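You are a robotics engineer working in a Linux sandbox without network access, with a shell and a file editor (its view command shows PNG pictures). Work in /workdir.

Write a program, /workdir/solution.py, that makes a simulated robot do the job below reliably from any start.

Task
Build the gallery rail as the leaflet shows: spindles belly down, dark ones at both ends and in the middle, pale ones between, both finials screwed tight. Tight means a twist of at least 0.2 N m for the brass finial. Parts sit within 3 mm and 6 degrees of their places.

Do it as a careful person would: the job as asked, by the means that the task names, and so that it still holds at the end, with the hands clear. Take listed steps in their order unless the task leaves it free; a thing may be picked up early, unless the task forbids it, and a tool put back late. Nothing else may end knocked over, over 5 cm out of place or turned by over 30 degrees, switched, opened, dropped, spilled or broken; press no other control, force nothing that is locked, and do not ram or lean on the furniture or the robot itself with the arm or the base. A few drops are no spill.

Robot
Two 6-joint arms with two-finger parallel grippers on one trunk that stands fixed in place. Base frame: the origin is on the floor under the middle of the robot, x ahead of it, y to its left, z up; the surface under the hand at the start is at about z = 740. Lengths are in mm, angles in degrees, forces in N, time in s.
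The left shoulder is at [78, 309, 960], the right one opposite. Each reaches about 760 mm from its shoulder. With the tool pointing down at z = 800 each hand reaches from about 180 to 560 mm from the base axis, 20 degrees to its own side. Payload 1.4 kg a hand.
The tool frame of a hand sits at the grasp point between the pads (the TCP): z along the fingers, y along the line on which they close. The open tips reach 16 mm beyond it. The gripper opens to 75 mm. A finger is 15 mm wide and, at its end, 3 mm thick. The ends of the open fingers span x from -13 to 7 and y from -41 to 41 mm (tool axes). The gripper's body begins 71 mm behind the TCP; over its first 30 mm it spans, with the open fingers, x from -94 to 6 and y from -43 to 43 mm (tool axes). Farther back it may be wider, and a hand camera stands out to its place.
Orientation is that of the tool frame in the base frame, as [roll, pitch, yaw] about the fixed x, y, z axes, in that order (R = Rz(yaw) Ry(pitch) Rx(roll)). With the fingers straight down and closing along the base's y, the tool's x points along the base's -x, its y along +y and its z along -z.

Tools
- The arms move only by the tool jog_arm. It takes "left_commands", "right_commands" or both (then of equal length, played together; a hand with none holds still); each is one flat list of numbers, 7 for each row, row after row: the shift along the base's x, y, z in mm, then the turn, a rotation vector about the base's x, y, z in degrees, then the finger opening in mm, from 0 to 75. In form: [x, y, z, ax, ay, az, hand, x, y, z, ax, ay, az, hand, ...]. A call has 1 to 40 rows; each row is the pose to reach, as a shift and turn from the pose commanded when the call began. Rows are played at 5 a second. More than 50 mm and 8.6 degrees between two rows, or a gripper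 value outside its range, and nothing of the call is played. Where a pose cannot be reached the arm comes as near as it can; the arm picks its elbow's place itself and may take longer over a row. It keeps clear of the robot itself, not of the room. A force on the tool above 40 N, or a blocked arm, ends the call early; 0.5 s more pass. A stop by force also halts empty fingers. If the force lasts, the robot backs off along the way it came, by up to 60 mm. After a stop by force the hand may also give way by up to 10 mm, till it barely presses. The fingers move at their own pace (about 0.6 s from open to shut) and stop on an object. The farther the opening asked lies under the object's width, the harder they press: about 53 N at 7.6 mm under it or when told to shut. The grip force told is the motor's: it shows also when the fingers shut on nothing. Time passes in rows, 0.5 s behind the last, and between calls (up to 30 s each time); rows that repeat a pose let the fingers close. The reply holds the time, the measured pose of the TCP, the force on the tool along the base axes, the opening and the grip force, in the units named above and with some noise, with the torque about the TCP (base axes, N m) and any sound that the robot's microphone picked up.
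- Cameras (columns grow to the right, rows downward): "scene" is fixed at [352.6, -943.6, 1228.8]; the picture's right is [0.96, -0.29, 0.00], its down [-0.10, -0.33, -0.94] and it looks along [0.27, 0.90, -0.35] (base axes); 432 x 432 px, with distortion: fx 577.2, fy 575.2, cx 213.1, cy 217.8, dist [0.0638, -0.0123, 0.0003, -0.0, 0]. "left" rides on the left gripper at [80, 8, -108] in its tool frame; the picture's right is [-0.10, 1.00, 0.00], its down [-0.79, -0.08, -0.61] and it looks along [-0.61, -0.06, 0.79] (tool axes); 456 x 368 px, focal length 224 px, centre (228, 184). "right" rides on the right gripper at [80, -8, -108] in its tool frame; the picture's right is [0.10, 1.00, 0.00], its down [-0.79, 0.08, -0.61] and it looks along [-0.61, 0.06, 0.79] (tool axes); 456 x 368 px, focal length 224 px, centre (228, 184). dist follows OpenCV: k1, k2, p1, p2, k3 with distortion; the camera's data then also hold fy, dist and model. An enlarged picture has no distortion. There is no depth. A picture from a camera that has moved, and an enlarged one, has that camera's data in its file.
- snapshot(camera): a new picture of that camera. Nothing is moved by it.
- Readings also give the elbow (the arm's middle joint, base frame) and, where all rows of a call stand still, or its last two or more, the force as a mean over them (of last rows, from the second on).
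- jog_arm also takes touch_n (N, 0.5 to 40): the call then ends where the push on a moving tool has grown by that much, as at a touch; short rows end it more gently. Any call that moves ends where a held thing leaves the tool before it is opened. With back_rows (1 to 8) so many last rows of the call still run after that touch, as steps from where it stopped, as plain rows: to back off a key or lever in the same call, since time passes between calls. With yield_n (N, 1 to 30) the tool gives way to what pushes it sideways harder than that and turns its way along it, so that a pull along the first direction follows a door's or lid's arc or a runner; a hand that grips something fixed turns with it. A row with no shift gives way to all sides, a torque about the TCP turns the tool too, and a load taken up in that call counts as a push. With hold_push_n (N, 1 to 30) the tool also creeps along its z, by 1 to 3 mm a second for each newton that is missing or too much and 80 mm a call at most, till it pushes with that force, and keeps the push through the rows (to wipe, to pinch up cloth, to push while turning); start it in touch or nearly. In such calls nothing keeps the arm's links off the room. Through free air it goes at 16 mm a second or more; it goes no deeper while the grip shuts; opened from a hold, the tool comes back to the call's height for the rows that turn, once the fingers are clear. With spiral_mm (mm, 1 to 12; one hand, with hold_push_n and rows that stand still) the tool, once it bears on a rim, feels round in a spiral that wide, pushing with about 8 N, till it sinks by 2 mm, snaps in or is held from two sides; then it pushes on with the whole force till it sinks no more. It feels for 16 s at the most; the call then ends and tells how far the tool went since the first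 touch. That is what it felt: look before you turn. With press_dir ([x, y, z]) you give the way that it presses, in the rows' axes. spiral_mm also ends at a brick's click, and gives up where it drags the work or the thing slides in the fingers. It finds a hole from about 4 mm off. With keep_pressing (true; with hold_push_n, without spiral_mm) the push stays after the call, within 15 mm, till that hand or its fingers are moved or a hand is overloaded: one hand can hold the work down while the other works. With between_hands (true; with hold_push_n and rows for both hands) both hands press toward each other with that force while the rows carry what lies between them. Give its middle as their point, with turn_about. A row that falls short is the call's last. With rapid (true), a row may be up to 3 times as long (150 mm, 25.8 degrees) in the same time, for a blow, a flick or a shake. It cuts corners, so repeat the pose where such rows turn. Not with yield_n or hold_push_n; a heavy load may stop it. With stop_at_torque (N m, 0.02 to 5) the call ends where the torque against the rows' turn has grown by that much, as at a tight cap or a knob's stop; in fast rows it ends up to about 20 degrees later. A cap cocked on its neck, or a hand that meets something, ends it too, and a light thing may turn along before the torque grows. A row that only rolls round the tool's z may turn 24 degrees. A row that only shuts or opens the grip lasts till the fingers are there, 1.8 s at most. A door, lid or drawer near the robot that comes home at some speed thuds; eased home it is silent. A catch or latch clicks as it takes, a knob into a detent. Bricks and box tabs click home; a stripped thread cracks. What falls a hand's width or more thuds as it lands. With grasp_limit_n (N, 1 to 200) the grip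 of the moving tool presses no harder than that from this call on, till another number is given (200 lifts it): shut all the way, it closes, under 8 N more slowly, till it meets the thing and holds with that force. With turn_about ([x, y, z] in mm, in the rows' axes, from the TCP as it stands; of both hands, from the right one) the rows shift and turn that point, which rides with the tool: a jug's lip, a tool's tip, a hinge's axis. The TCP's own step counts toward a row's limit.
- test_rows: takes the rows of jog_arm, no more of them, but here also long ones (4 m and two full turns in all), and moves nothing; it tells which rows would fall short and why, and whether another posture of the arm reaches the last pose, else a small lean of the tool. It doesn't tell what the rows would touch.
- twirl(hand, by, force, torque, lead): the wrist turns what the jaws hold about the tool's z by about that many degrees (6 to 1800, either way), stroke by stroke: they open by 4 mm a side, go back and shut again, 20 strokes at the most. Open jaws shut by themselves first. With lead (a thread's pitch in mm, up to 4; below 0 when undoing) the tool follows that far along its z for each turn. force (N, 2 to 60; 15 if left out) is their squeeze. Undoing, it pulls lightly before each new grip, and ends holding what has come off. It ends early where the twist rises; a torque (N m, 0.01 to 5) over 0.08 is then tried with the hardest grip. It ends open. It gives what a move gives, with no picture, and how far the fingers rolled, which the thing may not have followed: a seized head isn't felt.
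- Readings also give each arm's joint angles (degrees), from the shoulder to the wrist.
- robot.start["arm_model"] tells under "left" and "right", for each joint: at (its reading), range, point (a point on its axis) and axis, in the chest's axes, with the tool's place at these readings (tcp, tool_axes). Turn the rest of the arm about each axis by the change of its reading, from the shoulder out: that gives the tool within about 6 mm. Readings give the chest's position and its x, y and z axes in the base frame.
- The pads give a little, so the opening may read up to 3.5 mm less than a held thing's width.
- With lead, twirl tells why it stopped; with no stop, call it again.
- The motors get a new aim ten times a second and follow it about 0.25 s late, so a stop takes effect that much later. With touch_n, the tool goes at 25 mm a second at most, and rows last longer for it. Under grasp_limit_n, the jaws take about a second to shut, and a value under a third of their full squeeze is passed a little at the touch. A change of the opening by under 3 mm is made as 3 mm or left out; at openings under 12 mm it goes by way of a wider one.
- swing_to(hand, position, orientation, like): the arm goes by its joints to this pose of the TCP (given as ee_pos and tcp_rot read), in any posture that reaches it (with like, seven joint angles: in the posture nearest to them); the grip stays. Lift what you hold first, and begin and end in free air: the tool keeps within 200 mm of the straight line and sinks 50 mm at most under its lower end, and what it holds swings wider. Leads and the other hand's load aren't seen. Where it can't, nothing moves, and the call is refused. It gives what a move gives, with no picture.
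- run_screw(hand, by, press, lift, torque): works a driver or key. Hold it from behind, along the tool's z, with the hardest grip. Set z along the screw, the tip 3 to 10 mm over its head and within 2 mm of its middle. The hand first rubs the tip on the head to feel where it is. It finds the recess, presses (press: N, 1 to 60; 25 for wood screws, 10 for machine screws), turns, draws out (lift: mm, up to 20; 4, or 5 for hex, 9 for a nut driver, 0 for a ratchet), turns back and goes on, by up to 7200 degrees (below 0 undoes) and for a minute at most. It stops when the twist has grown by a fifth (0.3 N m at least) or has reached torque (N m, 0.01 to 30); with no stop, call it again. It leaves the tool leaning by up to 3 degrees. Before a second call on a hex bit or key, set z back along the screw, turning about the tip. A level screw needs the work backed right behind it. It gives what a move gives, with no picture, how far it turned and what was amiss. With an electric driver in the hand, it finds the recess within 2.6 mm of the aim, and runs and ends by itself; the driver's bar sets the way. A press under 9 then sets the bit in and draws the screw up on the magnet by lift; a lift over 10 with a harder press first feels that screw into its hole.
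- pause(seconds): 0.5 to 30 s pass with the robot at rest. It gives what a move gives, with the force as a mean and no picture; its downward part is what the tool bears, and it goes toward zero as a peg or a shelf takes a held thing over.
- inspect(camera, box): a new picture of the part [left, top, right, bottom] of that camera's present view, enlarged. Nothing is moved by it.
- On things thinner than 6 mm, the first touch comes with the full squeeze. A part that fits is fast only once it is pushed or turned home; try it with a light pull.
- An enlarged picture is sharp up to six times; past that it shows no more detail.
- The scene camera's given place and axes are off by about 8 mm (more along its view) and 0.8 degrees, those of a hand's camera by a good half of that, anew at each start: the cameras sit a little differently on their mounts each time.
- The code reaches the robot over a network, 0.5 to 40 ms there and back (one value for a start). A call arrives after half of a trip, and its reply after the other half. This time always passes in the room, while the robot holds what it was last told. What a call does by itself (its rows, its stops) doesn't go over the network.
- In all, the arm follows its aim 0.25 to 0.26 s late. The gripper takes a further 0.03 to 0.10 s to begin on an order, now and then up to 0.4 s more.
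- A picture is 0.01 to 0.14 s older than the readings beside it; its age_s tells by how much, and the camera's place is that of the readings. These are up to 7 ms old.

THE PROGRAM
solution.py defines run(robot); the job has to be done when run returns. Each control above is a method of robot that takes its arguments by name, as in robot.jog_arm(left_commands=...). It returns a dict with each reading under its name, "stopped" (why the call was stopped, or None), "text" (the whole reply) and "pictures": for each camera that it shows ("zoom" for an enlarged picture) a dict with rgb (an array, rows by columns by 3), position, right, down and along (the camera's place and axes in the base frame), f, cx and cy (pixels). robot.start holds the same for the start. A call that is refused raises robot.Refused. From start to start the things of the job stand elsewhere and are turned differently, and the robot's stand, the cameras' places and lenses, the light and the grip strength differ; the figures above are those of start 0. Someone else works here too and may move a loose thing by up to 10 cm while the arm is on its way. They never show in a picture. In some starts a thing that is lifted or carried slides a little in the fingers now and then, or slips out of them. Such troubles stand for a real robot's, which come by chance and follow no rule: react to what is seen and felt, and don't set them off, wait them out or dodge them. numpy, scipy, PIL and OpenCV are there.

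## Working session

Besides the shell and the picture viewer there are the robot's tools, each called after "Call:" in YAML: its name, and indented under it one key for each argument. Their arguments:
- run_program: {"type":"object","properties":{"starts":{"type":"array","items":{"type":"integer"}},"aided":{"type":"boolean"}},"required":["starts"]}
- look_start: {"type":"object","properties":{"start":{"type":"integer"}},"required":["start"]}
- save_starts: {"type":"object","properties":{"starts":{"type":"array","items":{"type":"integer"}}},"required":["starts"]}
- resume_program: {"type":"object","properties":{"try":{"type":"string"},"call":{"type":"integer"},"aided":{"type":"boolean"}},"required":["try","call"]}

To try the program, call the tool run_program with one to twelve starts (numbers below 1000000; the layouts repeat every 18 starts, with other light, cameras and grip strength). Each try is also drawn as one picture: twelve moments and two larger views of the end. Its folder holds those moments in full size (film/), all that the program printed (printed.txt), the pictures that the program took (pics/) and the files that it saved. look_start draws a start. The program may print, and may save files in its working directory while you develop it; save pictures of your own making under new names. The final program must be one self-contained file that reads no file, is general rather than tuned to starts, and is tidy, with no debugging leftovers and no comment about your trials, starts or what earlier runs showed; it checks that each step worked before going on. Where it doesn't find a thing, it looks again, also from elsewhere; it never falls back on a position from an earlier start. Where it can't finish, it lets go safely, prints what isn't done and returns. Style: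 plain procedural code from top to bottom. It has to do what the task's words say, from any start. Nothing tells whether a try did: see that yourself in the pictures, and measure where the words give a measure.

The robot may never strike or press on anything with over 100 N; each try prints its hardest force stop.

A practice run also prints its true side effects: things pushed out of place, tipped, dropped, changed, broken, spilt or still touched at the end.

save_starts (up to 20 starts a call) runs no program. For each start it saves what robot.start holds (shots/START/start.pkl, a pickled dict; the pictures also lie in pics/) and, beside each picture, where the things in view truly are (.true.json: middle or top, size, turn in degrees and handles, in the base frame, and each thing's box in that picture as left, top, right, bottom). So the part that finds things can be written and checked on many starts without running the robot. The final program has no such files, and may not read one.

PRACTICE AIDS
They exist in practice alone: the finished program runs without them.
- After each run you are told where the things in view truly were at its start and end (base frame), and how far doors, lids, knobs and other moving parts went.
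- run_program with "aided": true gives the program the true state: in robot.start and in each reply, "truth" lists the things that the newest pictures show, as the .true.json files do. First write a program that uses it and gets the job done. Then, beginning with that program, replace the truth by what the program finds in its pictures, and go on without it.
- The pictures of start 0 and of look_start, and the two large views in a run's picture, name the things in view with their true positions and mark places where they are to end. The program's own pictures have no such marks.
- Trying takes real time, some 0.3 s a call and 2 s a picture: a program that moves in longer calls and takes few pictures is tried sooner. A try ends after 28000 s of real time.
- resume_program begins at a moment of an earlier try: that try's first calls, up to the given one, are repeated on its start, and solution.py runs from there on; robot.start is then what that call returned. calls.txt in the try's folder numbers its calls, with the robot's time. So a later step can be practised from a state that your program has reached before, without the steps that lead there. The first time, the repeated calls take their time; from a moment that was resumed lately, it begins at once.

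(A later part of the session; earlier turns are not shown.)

```bash
cd /workdir && cat src/75_top.py src/80_screw.py src/90_main.py dev/hook.py
```

```text
# ---------------------------------------------------------------- the top rail

def end_grip(job, hand, poses):
    """The best pose, in the top rail's frame, for a tool that holds it across near one end through some poses."""
    balls, options = cloud(solids(job, job["top"])), []
    for along, pitch in itertools.product(range(150, 200, 10), range(0, 41, 5)):
        grip = np.array([SIDE[hand] * along, 0, 0.0]), tool_rotation(90 + SIDE[hand] * 90, pitch)
        grip = shifted(grip, (3 - finger_points(grip, 0)[:, 2].min()) * UP)
        tools = [compose(pose, grip) for pose in poses]
        view = dict(job["arm"][hand], camera=compose(grip, true_mount(job["arm"][hand])))
        row = project(view, np.array([SIDE[hand] * (ROD_AT + 14), 0, -45]))[0][1]
        cost = sum(pose_cost(job, hand, tool, shifted(tool, 45 * UP), opening_for("top"), balls) for tool in tools)
        options.append((cost + max(0, 16 - row) + row / 30, grip))
    cost, grip = min(options, key=lambda option: option[0])
    if cost == np.inf:
        raise Trouble("the top rail can't be gripped where it is")
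    return grip


def carry_top(job, pose, step):
    travel(job, {hand: compose(pose, inverse(held)) for hand, (_, held) in job["load"].items()}, step)


def take_top(job, seat):
    """Grips the top rail with both hands and lifts it over the gallery's height."""
    top = job["top"]
    job["opening"].update(dict.fromkeys(HANDS, opening_for("top")))
    grips = {hand: end_grip(job, hand, [top["pose"], seat]) for hand in HANDS}
    fly(job, {hand: approach(compose(top["pose"], grips[hand])) for hand in HANDS})
    locate_rail(job, top, 22)
    travel(job, {hand: shifted(compose(top["pose"], grips[hand]), 22 * UP) for hand in HANDS}, 15)
    seen = locate_rail(job, top, 4)
    creep(job, {hand: (ZERO, placed(seen[hand], grips[hand][0])) for hand in HANDS}, 1, 1.2)
    set_fingers(job, dict.fromkeys(HANDS, 0))
    if any(abs(gap(job, hand) + 2 - BOARD["top"][1]) > 4 for hand in HANDS):
        raise Trouble("the top rail was missed")
    job["load"].update({hand: ("top", compose(inverse(here(job, hand)), seen[hand])) for hand in HANDS})
    job["carried"], top["seen"] = top, False
    carry_top(job, shifted(top["pose"], (CLEAR + 8 - TABLE) * UP), 12)


def lay_top(job):
    """Lays the top rail back where it was taken from."""
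    top = job["top"]
    travel(job, {hand: shifted(here(job, hand), max(0, CLEAR + 20 - here(job, hand)[0][2]) * UP) for hand in job["load"]}, 8)
    for height in (CLEAR - TABLE, 15):
        carry_top(job, shifted(top["pose"], height * UP), 10)
    creep(job, {hand: (ZERO, compose(top["pose"], inverse(held))[0]) for hand, (_, held) in job["load"].items()}, 1, 5, 15)
    top["seen"] = True
    let_go(job, dict.fromkeys(HANDS, opening_for("top")))


def sight_end(job, hand):
    """Looks at the held rail's end and at the rod beside it. Gives the aim that brings the rail's hole onto the rod."""
    hole, rod = SIDE[hand] * ROD_AT * np.eye(3)[0], at_end(job, "rod", SIDE[hand])["pose"]
    rail = compose(here(job, hand), job["load"][hand][1])
    view = look_at(job, hand, np.array([placed(rail, hole), placed(rail, 0.8 * hole), along_axis(rod, 75)]), 24)
    lengthwise, across, _ = rail[1].T
    freedoms = [slide(lengthwise, 8, 14), slide(across, 3, 3), slide(UP, 1), swivel(across, view["tool"][0], 0.5),
                swivel(UP, view["tool"][0], 0.5)]
    rail, share, _ = fit_outline([view], "top", rail, freedoms)
    if share < GOOD_FIT:
        raise Trouble(f"the top rail in the {hand} hand can't be made out")
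    job["load"][hand] = "top", compose(inverse(view["tool"]), rail)
    rod, share, _ = fit_outline([view], "stem", rod, [slide(way, 6, 8) for way in np.eye(3)[:2]], [("top", rail)])
    if share < GOOD_FIT:
        raise Trouble("the rods aren't where they were")
    return placed(job["load"][hand][1], hole), along_axis(rod, length_of("rod"))


def fit_top(job):
    """Sets the top rail on the rods and the spindles, and presses it home."""
    seat, = open_seats(job, "top")
    pose, depth = seat_pose(job, seat), seat[4]
    take_top(job, pose)
    for _ in range(4):
        carry_top(job, shifted(pose, (depth + 16) * UP + 45 * pose[1][:, 1]), 10)
        aims = {hand: sight_end(job, hand) for hand in HANDS}
        carry_top(job, shifted(pose, (depth + 14) * UP), 8)
        if creep(job, aims, -6, 0.6) and creep(job, {hand: (point, place - depth * UP) for hand, (point, place) in aims.items()}, 1.5, 5, 3):
            nudge(job, dict.fromkeys(HANDS, -10 * UP))
            job["top"].update(pose=pose, seen=True, on=job["bottom"], seat=seat)
            return let_go(job, dict.fromkeys(HANDS, opening_for("top")))
        ease_up(job, HANDS, depth)
    raise Trouble("the top rail doesn't go on")


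# ---------------------------------------------------------------- screwing the finials down

def yaw_of(tool):
    return heading(np.cross(tool[1][:, 1], UP))


def stroke_ends(job, hand, finial, centre):
    """The yaws, from and to, of the least awkward clockwise stroke about an upright line."""
    balls, yaws = cloud(solids(job, finial)), np.arange(165, -166, -15)
    tools = [(centre, tool_rotation(yaw, 0)) for yaw in yaws]
    costs = np.array([pose_cost(job, hand, tool, approach(tool), opening_for("finial"), balls) for tool in tools])
    for steps in (11, 9, 7, 5):
        sums = [costs[first:first + steps + 1].sum() for first in range(len(yaws) - steps)]
        if min(sums) < np.inf:
            return yaws[np.argmin(sums)], yaws[np.argmin(sums) + steps]
    raise Trouble("there is no room to turn a finial")


def roll(job, hand, centre, yaw, step, **options):
    """Turns an upright tool about its point to a yaw, by some degrees a row. Tells why it was stopped."""
    start = yaw + wrap(yaw_of(here(job, hand)) - yaw + 90 * np.sign(step)) - 90 * np.sign(step)
    yaws = np.r_[np.arange(start, yaw, step), yaw, yaw]
    return play(job, {hand: [motor_pose(job, hand, (centre, tool_rotation(each, 0))) for each in yaws]}, **options)


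def centre_on(job, hand, centre):
    for _ in range(4):
        misses = misses_of(job, {hand: (ZERO, centre)})
        if np.linalg.norm(misses[hand][:2]) < 1:
            return
        steer(job, misses, {hand: 0})


def hold_gallery(job, hand):
    """Grips the top rail near one end, so that the gallery can't swing round."""
    top = job["top"]
    grip = end_grip(job, hand, [top["pose"]])
    job["opening"][hand] = opening_for("top")
    fly(job, {hand: above(shifted(compose(top["pose"], grip), 35 * UP))})
    creep(job, {hand: (ZERO, placed(look_at_rail(job, hand, top, 14), grip[0]))}, 2, 1)
    set_fingers(job, {hand: 0})
    if abs(gap(job, hand) + 2 - BOARD["top"][1]) > 4:
        raise Trouble("the top rail was missed")


def twist_of(job, hand):
    """The torque against a clockwise turn, beyond what is read while a finial runs free."""
    return job["reading"][hand + "_ft_torque"][2] - min(0.12, np.median(job["idle"][hand]))


def tighten(job, hand, centre, last, twists):
    """Turns on in small steps, to a last yaw at most, and adds each step's twist to a list. Tells whether it got tight."""
    for yaw in np.arange(yaw_of(here(job, hand)) - 5, last, -5):
        if play(job, {hand: [motor_pose(job, hand, (centre, tool_rotation(yaw, 0)))] * 2}):
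            raise Trouble("the turning of a finial was stopped")
        twists.append(twist_of(job, hand))
        if np.mean(twists[-3:]) > TWIST or np.sum(np.greater(twists, LEAST_TWIST)) > 20:
            return True
    return False


def screw_down(job, finial):
    """Screws a finial home stroke by stroke, the last ones slowly, while the other hand holds the gallery."""
    hand, opening = "left" if finial["seat"][2] > 0 else "right", opening_for("finial")
    centre = seat_pose(job, finial["seat"])[0] + (GRIP_AT["finial"] - 3) * UP
    first, last = stroke_ends(job, hand, finial, centre)
    park(job, [hand])
    hold_gallery(job, OTHER[hand])
    job["opening"][hand] = opening
    fly(job, {hand: (centre + 32 * UP, tool_rotation(first, 0))})
    centre[:2] = on_board("top", look_at_rail(job, hand, job["top"], 14), finial["seat"][2])[:2]
    creep(job, {hand: (ZERO, centre)}, 2, 1)
    snug, twists = finial["turns"] > FINIAL_TURNS, [0.0, 0.0]
    while finial["turns"] < FINIAL_TURNS + 3:
        centre_on(job, hand, centre)
        set_fingers(job, {hand: 0})
        if abs(gap(job, hand) + 2 - 2 * GRIP_RADIUS["finial"]) > 4:
            finial.update(seen=False, seat=None)
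            raise Trouble("a finial was missed")
        before = here(job, hand)
        if snug:
            finial["tight"] = tighten(job, hand, centre - UP, last, twists)
        else:
            stopped = roll(job, hand, centre - 2 * UP, last, -7.5, stop_at_torque=0.15)
            snug = bool(stopped) or twist_of(job, hand) > 0.12
            job["idle"][hand] += [job["reading"][hand + "_ft_torque"][2]] * (not snug)
        after = here(job, hand)
        finial["turns"] += abs(wrap(yaw_of(before) - yaw_of(after) - 90) + 90) / 360
        finial["pose"] = shifted(seat_pose(job, finial["seat"]), -min(finial["turns"], FINIAL_TURNS) * UP)
        if finial["tight"]:
            return let_go(job, {hand: opening, OTHER[hand]: opening_for("top")})
        if not snug:
            # The finial's axis lies about midway between the tool's places before and after half a turn.
            centre[:2] = (before[0] + after[0])[:2] / 2
        relax(job, [hand])
        set_fingers(job, {hand: opening})
        roll(job, hand, centre, first, 7.5)
    raise Trouble("a finial doesn't get tight")


# ---------------------------------------------------------------- the job

def begin(robot):
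    job = {"robot": robot, "reading": dict(robot.start), "opening": dict.fromkeys(HANDS, 75), "lag": dict.fromkeys(HANDS, 0.0),
           "arm": {hand: read_arm(robot.start, hand) for hand in HANDS}, "load": {}, "carried": None, "things": [],
           "idle": {hand: [0.06] for hand in HANDS}}
    job["command"] = {hand: read_pose(job, hand) for hand in HANDS}
    return job


def take_stock(job):
    """Calibrates the arms and finds all things."""
    park(job, HANDS)
    rails, views = calibrate(job)
    for kind, colour, count in KIT:
        for _ in range(count):
            thing = new_thing(job, kind, colour, rails.get(kind))
            if kind in RAILS:
                job[kind] = thing
    for side in (1, -1):
        seat = "rod", None, side * ROD_AT, BOARD["bottom"][2], 0
        new_thing(job, "rod", None, seat_pose(job, seat), job["bottom"], seat)
    survey(job, views)


def build(job):
    """Does the leaflet's steps that are still open."""
    for kind in RAILS:
        if not job[kind]["seen"]:
            raise Trouble(f"the {kind} rail is missing")
    if on_board("bottom", job["bottom"]["pose"], [-ROD_AT, ROD_AT])[:, 0].max() > WORK_X + 25 and not job["top"]["seat"]:
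        if job["carried"]:
            put_away(job)
        draw_near(job)
    for kind in ("post", "spindle"):
        while open_seats(job, kind):
            fit_part(job, kind)
    if open_seats(job, "top"):
        fit_top(job)
    while open_seats(job, "finial") or loose_finials(job):
        if loose_finials(job) and not job["carried"]:
            screw_down(job, loose_finials(job)[0])
        else:
            fit_part(job, "finial")


def loose_finials(job):
    return [thing for thing in job["things"] if thing["kind"] == "finial" and thing["seat"] and not thing["tight"]]


def free_hands(job):
    """Opens the hands that carry nothing, lays the top rail back, and lifts both hands clear."""
    relax(job, HANDS)
    if job["carried"] and job["carried"]["kind"] == "top":
        lay_top(job)
    for hand, (kind, held) in list(job["load"].items()):
        # A finial that has caught its thread would take the gallery along.
        ways = [placed(here(job, hand), held[0]) - seat_pose(job, seat)[0] for seat in open_seats(job, "finial")]
        if kind == "finial" and any(way[2] < 2.5 and np.linalg.norm(way) < 20 for way in ways):
            job.update(load={}, carried=None)
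    set_fingers(job, {hand: 0 if hand in job["load"] else min(75, gap(job, hand) + 14) for hand in HANDS})
    travel(job, {hand: approach(here(job, hand), job["load"].get(hand)) for hand in HANDS}, 10)
    rise(job, HANDS)


def left_undone(job):
    steps = [f"{len(open_seats(job, kind))} {name} not set" for kind, name in
             (("post", "post(s)"), ("spindle", "spindle(s)"), ("top", "top rail"), ("finial", "finial(s)")) if open_seats(job, kind)]
    return steps + ["a finial not tight" for _ in loose_finials(job)]


def run(robot):
    job = begin(robot)
    for attempt in range(12):
        try:
            if attempt:
                free_hands(job)
            if job["things"]:
                look_round(job, ELSEWHERE[(attempt - 1) % 3])
            else:
                take_stock(job)
            build(job)
            break
        except (Trouble, robot.Refused) as trouble:
            print(f"Looking again: {trouble}.")
    try:
        free_hands(job)
        if job["carried"]:
            put_away(job)
        park(job, HANDS)
    except (Trouble, robot.Refused) as trouble:
        print(f"The hands aren't clear: {trouble}.")
    undone = left_undone(job)
    print("Not done: " + ", ".join(undone) + "." if undone else "The gallery rail is built, and both finials are tight.")

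# ======== dev hooks
import pickle,time,traceback,sys,os,glob
np.set_printoptions(precision=2,suppress=True,linewidth=200)
_OUT=open('out.txt','w'); VIEWS=[]; JOB={}
def log(*a):
    j=JOB.get('job'); print('[%5.0f c%d v%d]'%(j['reading']['time_s'] if j else 0,JOB.get('calls',0),len(VIEWS)),*a,file=_OUT,flush=True)
class Counted:
    def __init__(s,r): s.r=r; s.start=r.start; s.Refused=r.Refused
    def __getattr__(s,n):
        def f(**k):
            r=getattr(s.r,n)(**k)
            JOB['calls']=JOB.get('calls',0)+1
            if r.get('truth'): JOB['truth']=r['truth']
            extra=[l for l in r['text'].split('\n') if not l.startswith(('left_','right_','chest','time_s','taken','left joints','right joints','truth')) and 'times; it has' not in l]
            if extra or r.get('stopped'): log('   <',n,r.get('stopped'),'|'.join(extra)[:400])
            return r
        return f
_begin=begin
def begin(robot):
    JOB['job']=_begin(Counted(robot)); return JOB['job']
_look=look
def look(job,hand,box=None):
    v=_look(job,hand,box); v['n']=len(VIEWS); v['call']=JOB['calls']; w={k:x for k,x in v.items() if k!='rgb'}; w['load']=dict(job['load']); w['solids']=solids(job); VIEWS.append(w); return v
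def dump(name='views.pkl',**extra):
    j=JOB['job']
    pickle.dump(dict(views=VIEWS,arm=j['arm'],fits=FITS,**extra),open(name,'wb'))
def checkpoint(name):
    j=JOB['job']; state={k:x for k,x in j.items() if k!='robot'}; state['reading']={k:x for k,x in j['reading'].items() if k not in('pictures','truth')}
    pickle.dump(state,open('ck_%d.pkl'%JOB['calls'],'wb')); log('CHECKPOINT',name,JOB['calls'])
def restore(robot):
    """finds the checkpoint whose readings match robot.start"""
    for f in sorted(glob.glob('/workdir/runs/*/ck_*.pkl'),reverse=True):
        s=pickle.load(open(f,'rb'))
        if abs(s['reading']['time_s']-robot.start['time_s'])<0.5 and all(np.abs(np.subtract(s['reading'][h+'_ee_pos'],robot.start[h+'_ee_pos'])).max()<6 for h in HANDS):
            s['reading'].update(robot.start)
            s['robot']=Counted(robot); JOB['job']=s; JOB['calls']=int(f.split('ck_')[1][:-4]); log('restored',f); return s
    raise RuntimeError('no checkpoint')
FITS=[]
_fit_outline=fit_outline
def fit_outline(views,kind,pose,freedoms,others=()):
    r=_fit_outline(views,kind,pose,freedoms,others)
    caller=sys._getframe(1).f_code.co_name; c2=sys._getframe(2).f_code.co_name
    stack=[f.name for f in traceback.extract_stack()]
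    if 'n' in views[0] and not {'survey','calibrate'}&set(stack):
        for v in views: FITS.append(dict(n=v['n'],camera=v['camera'],tool=v['tool'],beside=v.get('beside',[]),kind=kind,start=pose,pose=r[0],share=r[1],found=r[2],caller=caller,others=list(others),freedoms=freedoms))
        ref=0 if kind not in BOARD else np.clip((views[0]['tool'][0]-pose[0])@pose[1][:,0],-235,235)*np.eye(3)[0]
        log('    fit',caller,kind,'v%d'%views[0]['n'],'share %.2f n %d'%(r[1],r[2]),'moved',r[0][0]+r[0][1]@(ref+ZERO)-pose[0]-pose[1]@(ref+ZERO),'turn',turn_vector(r[0][1]@pose[1].T))
    return r
def desc(t): return '%s yaw %.0f pitch %.0f'%(t[0].round(1),heading(np.cross(t[1][:,1],UP)),pitch_of(t))
def traced(name,fmt):
    f=globals()[name]
    def g(*a,**k):
        log('>',name,fmt(*a,**k)); return f(*a,**k)
    globals()[name]=g
def show_things(job):
    for t in job['things']: log('  thing',t['kind'],t['colour'],None if t['pose'] is None else (t['pose'][0].round(1),'up' if upright(t['pose']) else 'LYING %.0f'%heading(t['pose'][1][:,2]),round(heading(t['pose'][1][:,0]))),'' if t['seen'] else 'UNSEEN','done' if t['seat'] else '')
_creep=creep; _play=play; TRACK=[]
def play(job,paths,**o):
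    r=_play(job,paths,**o)
    if TRACK: TRACK[-1]()
    return r
def creep(job,aims,end,tolerance,slack=0):
    rows=[]
    def f(): rows.append('|'.join('%.1f,%.1f,%.1f'%tuple(placed(here(job,h),p)-q) for h,(p,q) in aims.items()))
    f(); TRACK.append(f); TROWS[0]=rows
    try: r=_creep(job,aims,end,tolerance,slack)
    finally: TRACK.pop()
    log('    creep',end,r,len(rows),' '.join(rows),'lag',*['%.1f'%sag(job,h) for h in aims]); return r
TROWS=[[]]; _wiggle=wiggle
def wiggle(job,hands,radius):
    TROWS[0].append('W%.1f'%radius); return _wiggle(job,hands,radius)
_ease_up=ease_up
def ease_up(job,hands,height):
    rows=[]; p0={h:here(job,h)[0] for h in hands}
    def f(): rows.append('|'.join('%.1f,%.1f,%.1f'%tuple(here(job,h)[0]-p0[h]) for h in hands))
    TRACK.append(f)
    try: _ease_up(job,hands,height)
    finally: TRACK.pop()
    log('    ease_up',' '.join(rows))
_set_fingers=set_fingers
def set_fingers(job,openings,**o):
    before={h:here(job,h)[0] for h in openings}
    r=_set_fingers(job,openings,**o); log('    fingers',openings,[(before[h].round(1),(here(job,h)[0]-before[h]).round(1),gap(job,h),job['reading'][h+'_grip_force']) for h in openings]); return r
traced('take',lambda job,thing,plan:(plan['hand'],thing['kind'],thing['colour'],desc(plan['tool']),'->',desc(compose(plan['goal'],inverse(plan['held']))),round(plan['cost'],1)))
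VERBOSE=[0]
_play2=play
def play(job,paths,**o):
    r=_play2(job,paths,**o)
    if VERBOSE[0]:
        for h,path in paths.items():
            rp=read_pose(job,h); c=job['command'][h]; q=read_joints(job,h); qc,miss=solve_joints(job['arm'][h],c,q)
            log('      play',h,len(path),'cmd',c[0].round(1),'read-cmd',(rp[0]-c[0]).round(1),turn_vector(rp[1]@c[1].T).round(1),'q',np.array(job['reading'][h+'_joint angles']),'dq',(q-qc).round(2),'F',job['reading'][h+'_force'])
    return r

def after(name,f):
    g=globals()[name]
    def h(*a,**k):
        r=g(*a,**k); f(r,*a,**k); return r
    globals()[name]=h
_Tinit=Trouble.__init__
def _init(s,*a): log('TROUBLE',*a,'@',' < '.join(f.name for f in traceback.extract_stack()[-2:-9:-1] if f.name not in('h','g'))); _Tinit(s,*a)
Trouble.__init__=_init
after('take_stock',lambda r,job:(show_things(job),checkpoint('stock')))
after('look_round',lambda r,job,*a:(show_things(job),checkpoint('round')))
after('draw_near',lambda r,job:checkpoint('drawn'))
after('fit_part',lambda r,job,k:checkpoint(k))
after('fit_top',lambda r,job:checkpoint('top'))
after('screw_down',lambda r,job,f:(log('TIGHT turns %.2f'%f['turns']),checkpoint('tight')))
def _rolled(r,job,hand,centre,yaw,step,**o):
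    if step<0: rd=job['reading']; log('    roll',step,'stop' if r else '','miss',(here(job,hand)[0]-centre).round(1),'centre',centre.round(1),'yaw %.1f'%yaw_of(here(job,hand)),'T',rd[hand+'_ft_torque'][2])
after('roll',_rolled)
_tighten=tighten
def tighten(job,hand,centre,last,tw):
    rows=[]; TRACK.append(lambda:rows.append('%.0f:%.2f(%.0f,%.0f)'%(yaw_of(here(job,hand)),twist_of(job,hand),*(here(job,hand)[0]-centre)[:2])))
    try: return _tighten(job,hand,centre,last,tw)
    finally: TRACK.pop(); log('    tighten idle %.2f'%np.median(job['idle'][hand]),' '.join(rows))
_fit_resting=fit_resting
def fit_resting(views,kind,colour,pose,known,search,turning=0):
    r=_fit_resting(views,kind,colour,pose,known,search,turning); c=sys._getframe(1).f_code.co_name
    if c in('look_again','find_in_seats') or sys._getframe(2).f_code.co_name=='fit_part': log('    resting',c,kind,colour,'fit %.2f'%r[1])
    return r
_run=run
def run(robot):
    try: _run(robot)
    except Exception: log(traceback.format_exc()); print('CRASH',traceback.format_exc()[-300:])
    dump()
def _sighted(r,job,hand,seat):
    part=compose(here(job,hand),job['load'][hand][1]); log('    sight foot',(part[0]-r).round(1),'tilt',np.degrees(part[1][:2,2]).round(1),'mouth',r.round(1))
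after('sight',_sighted)
```

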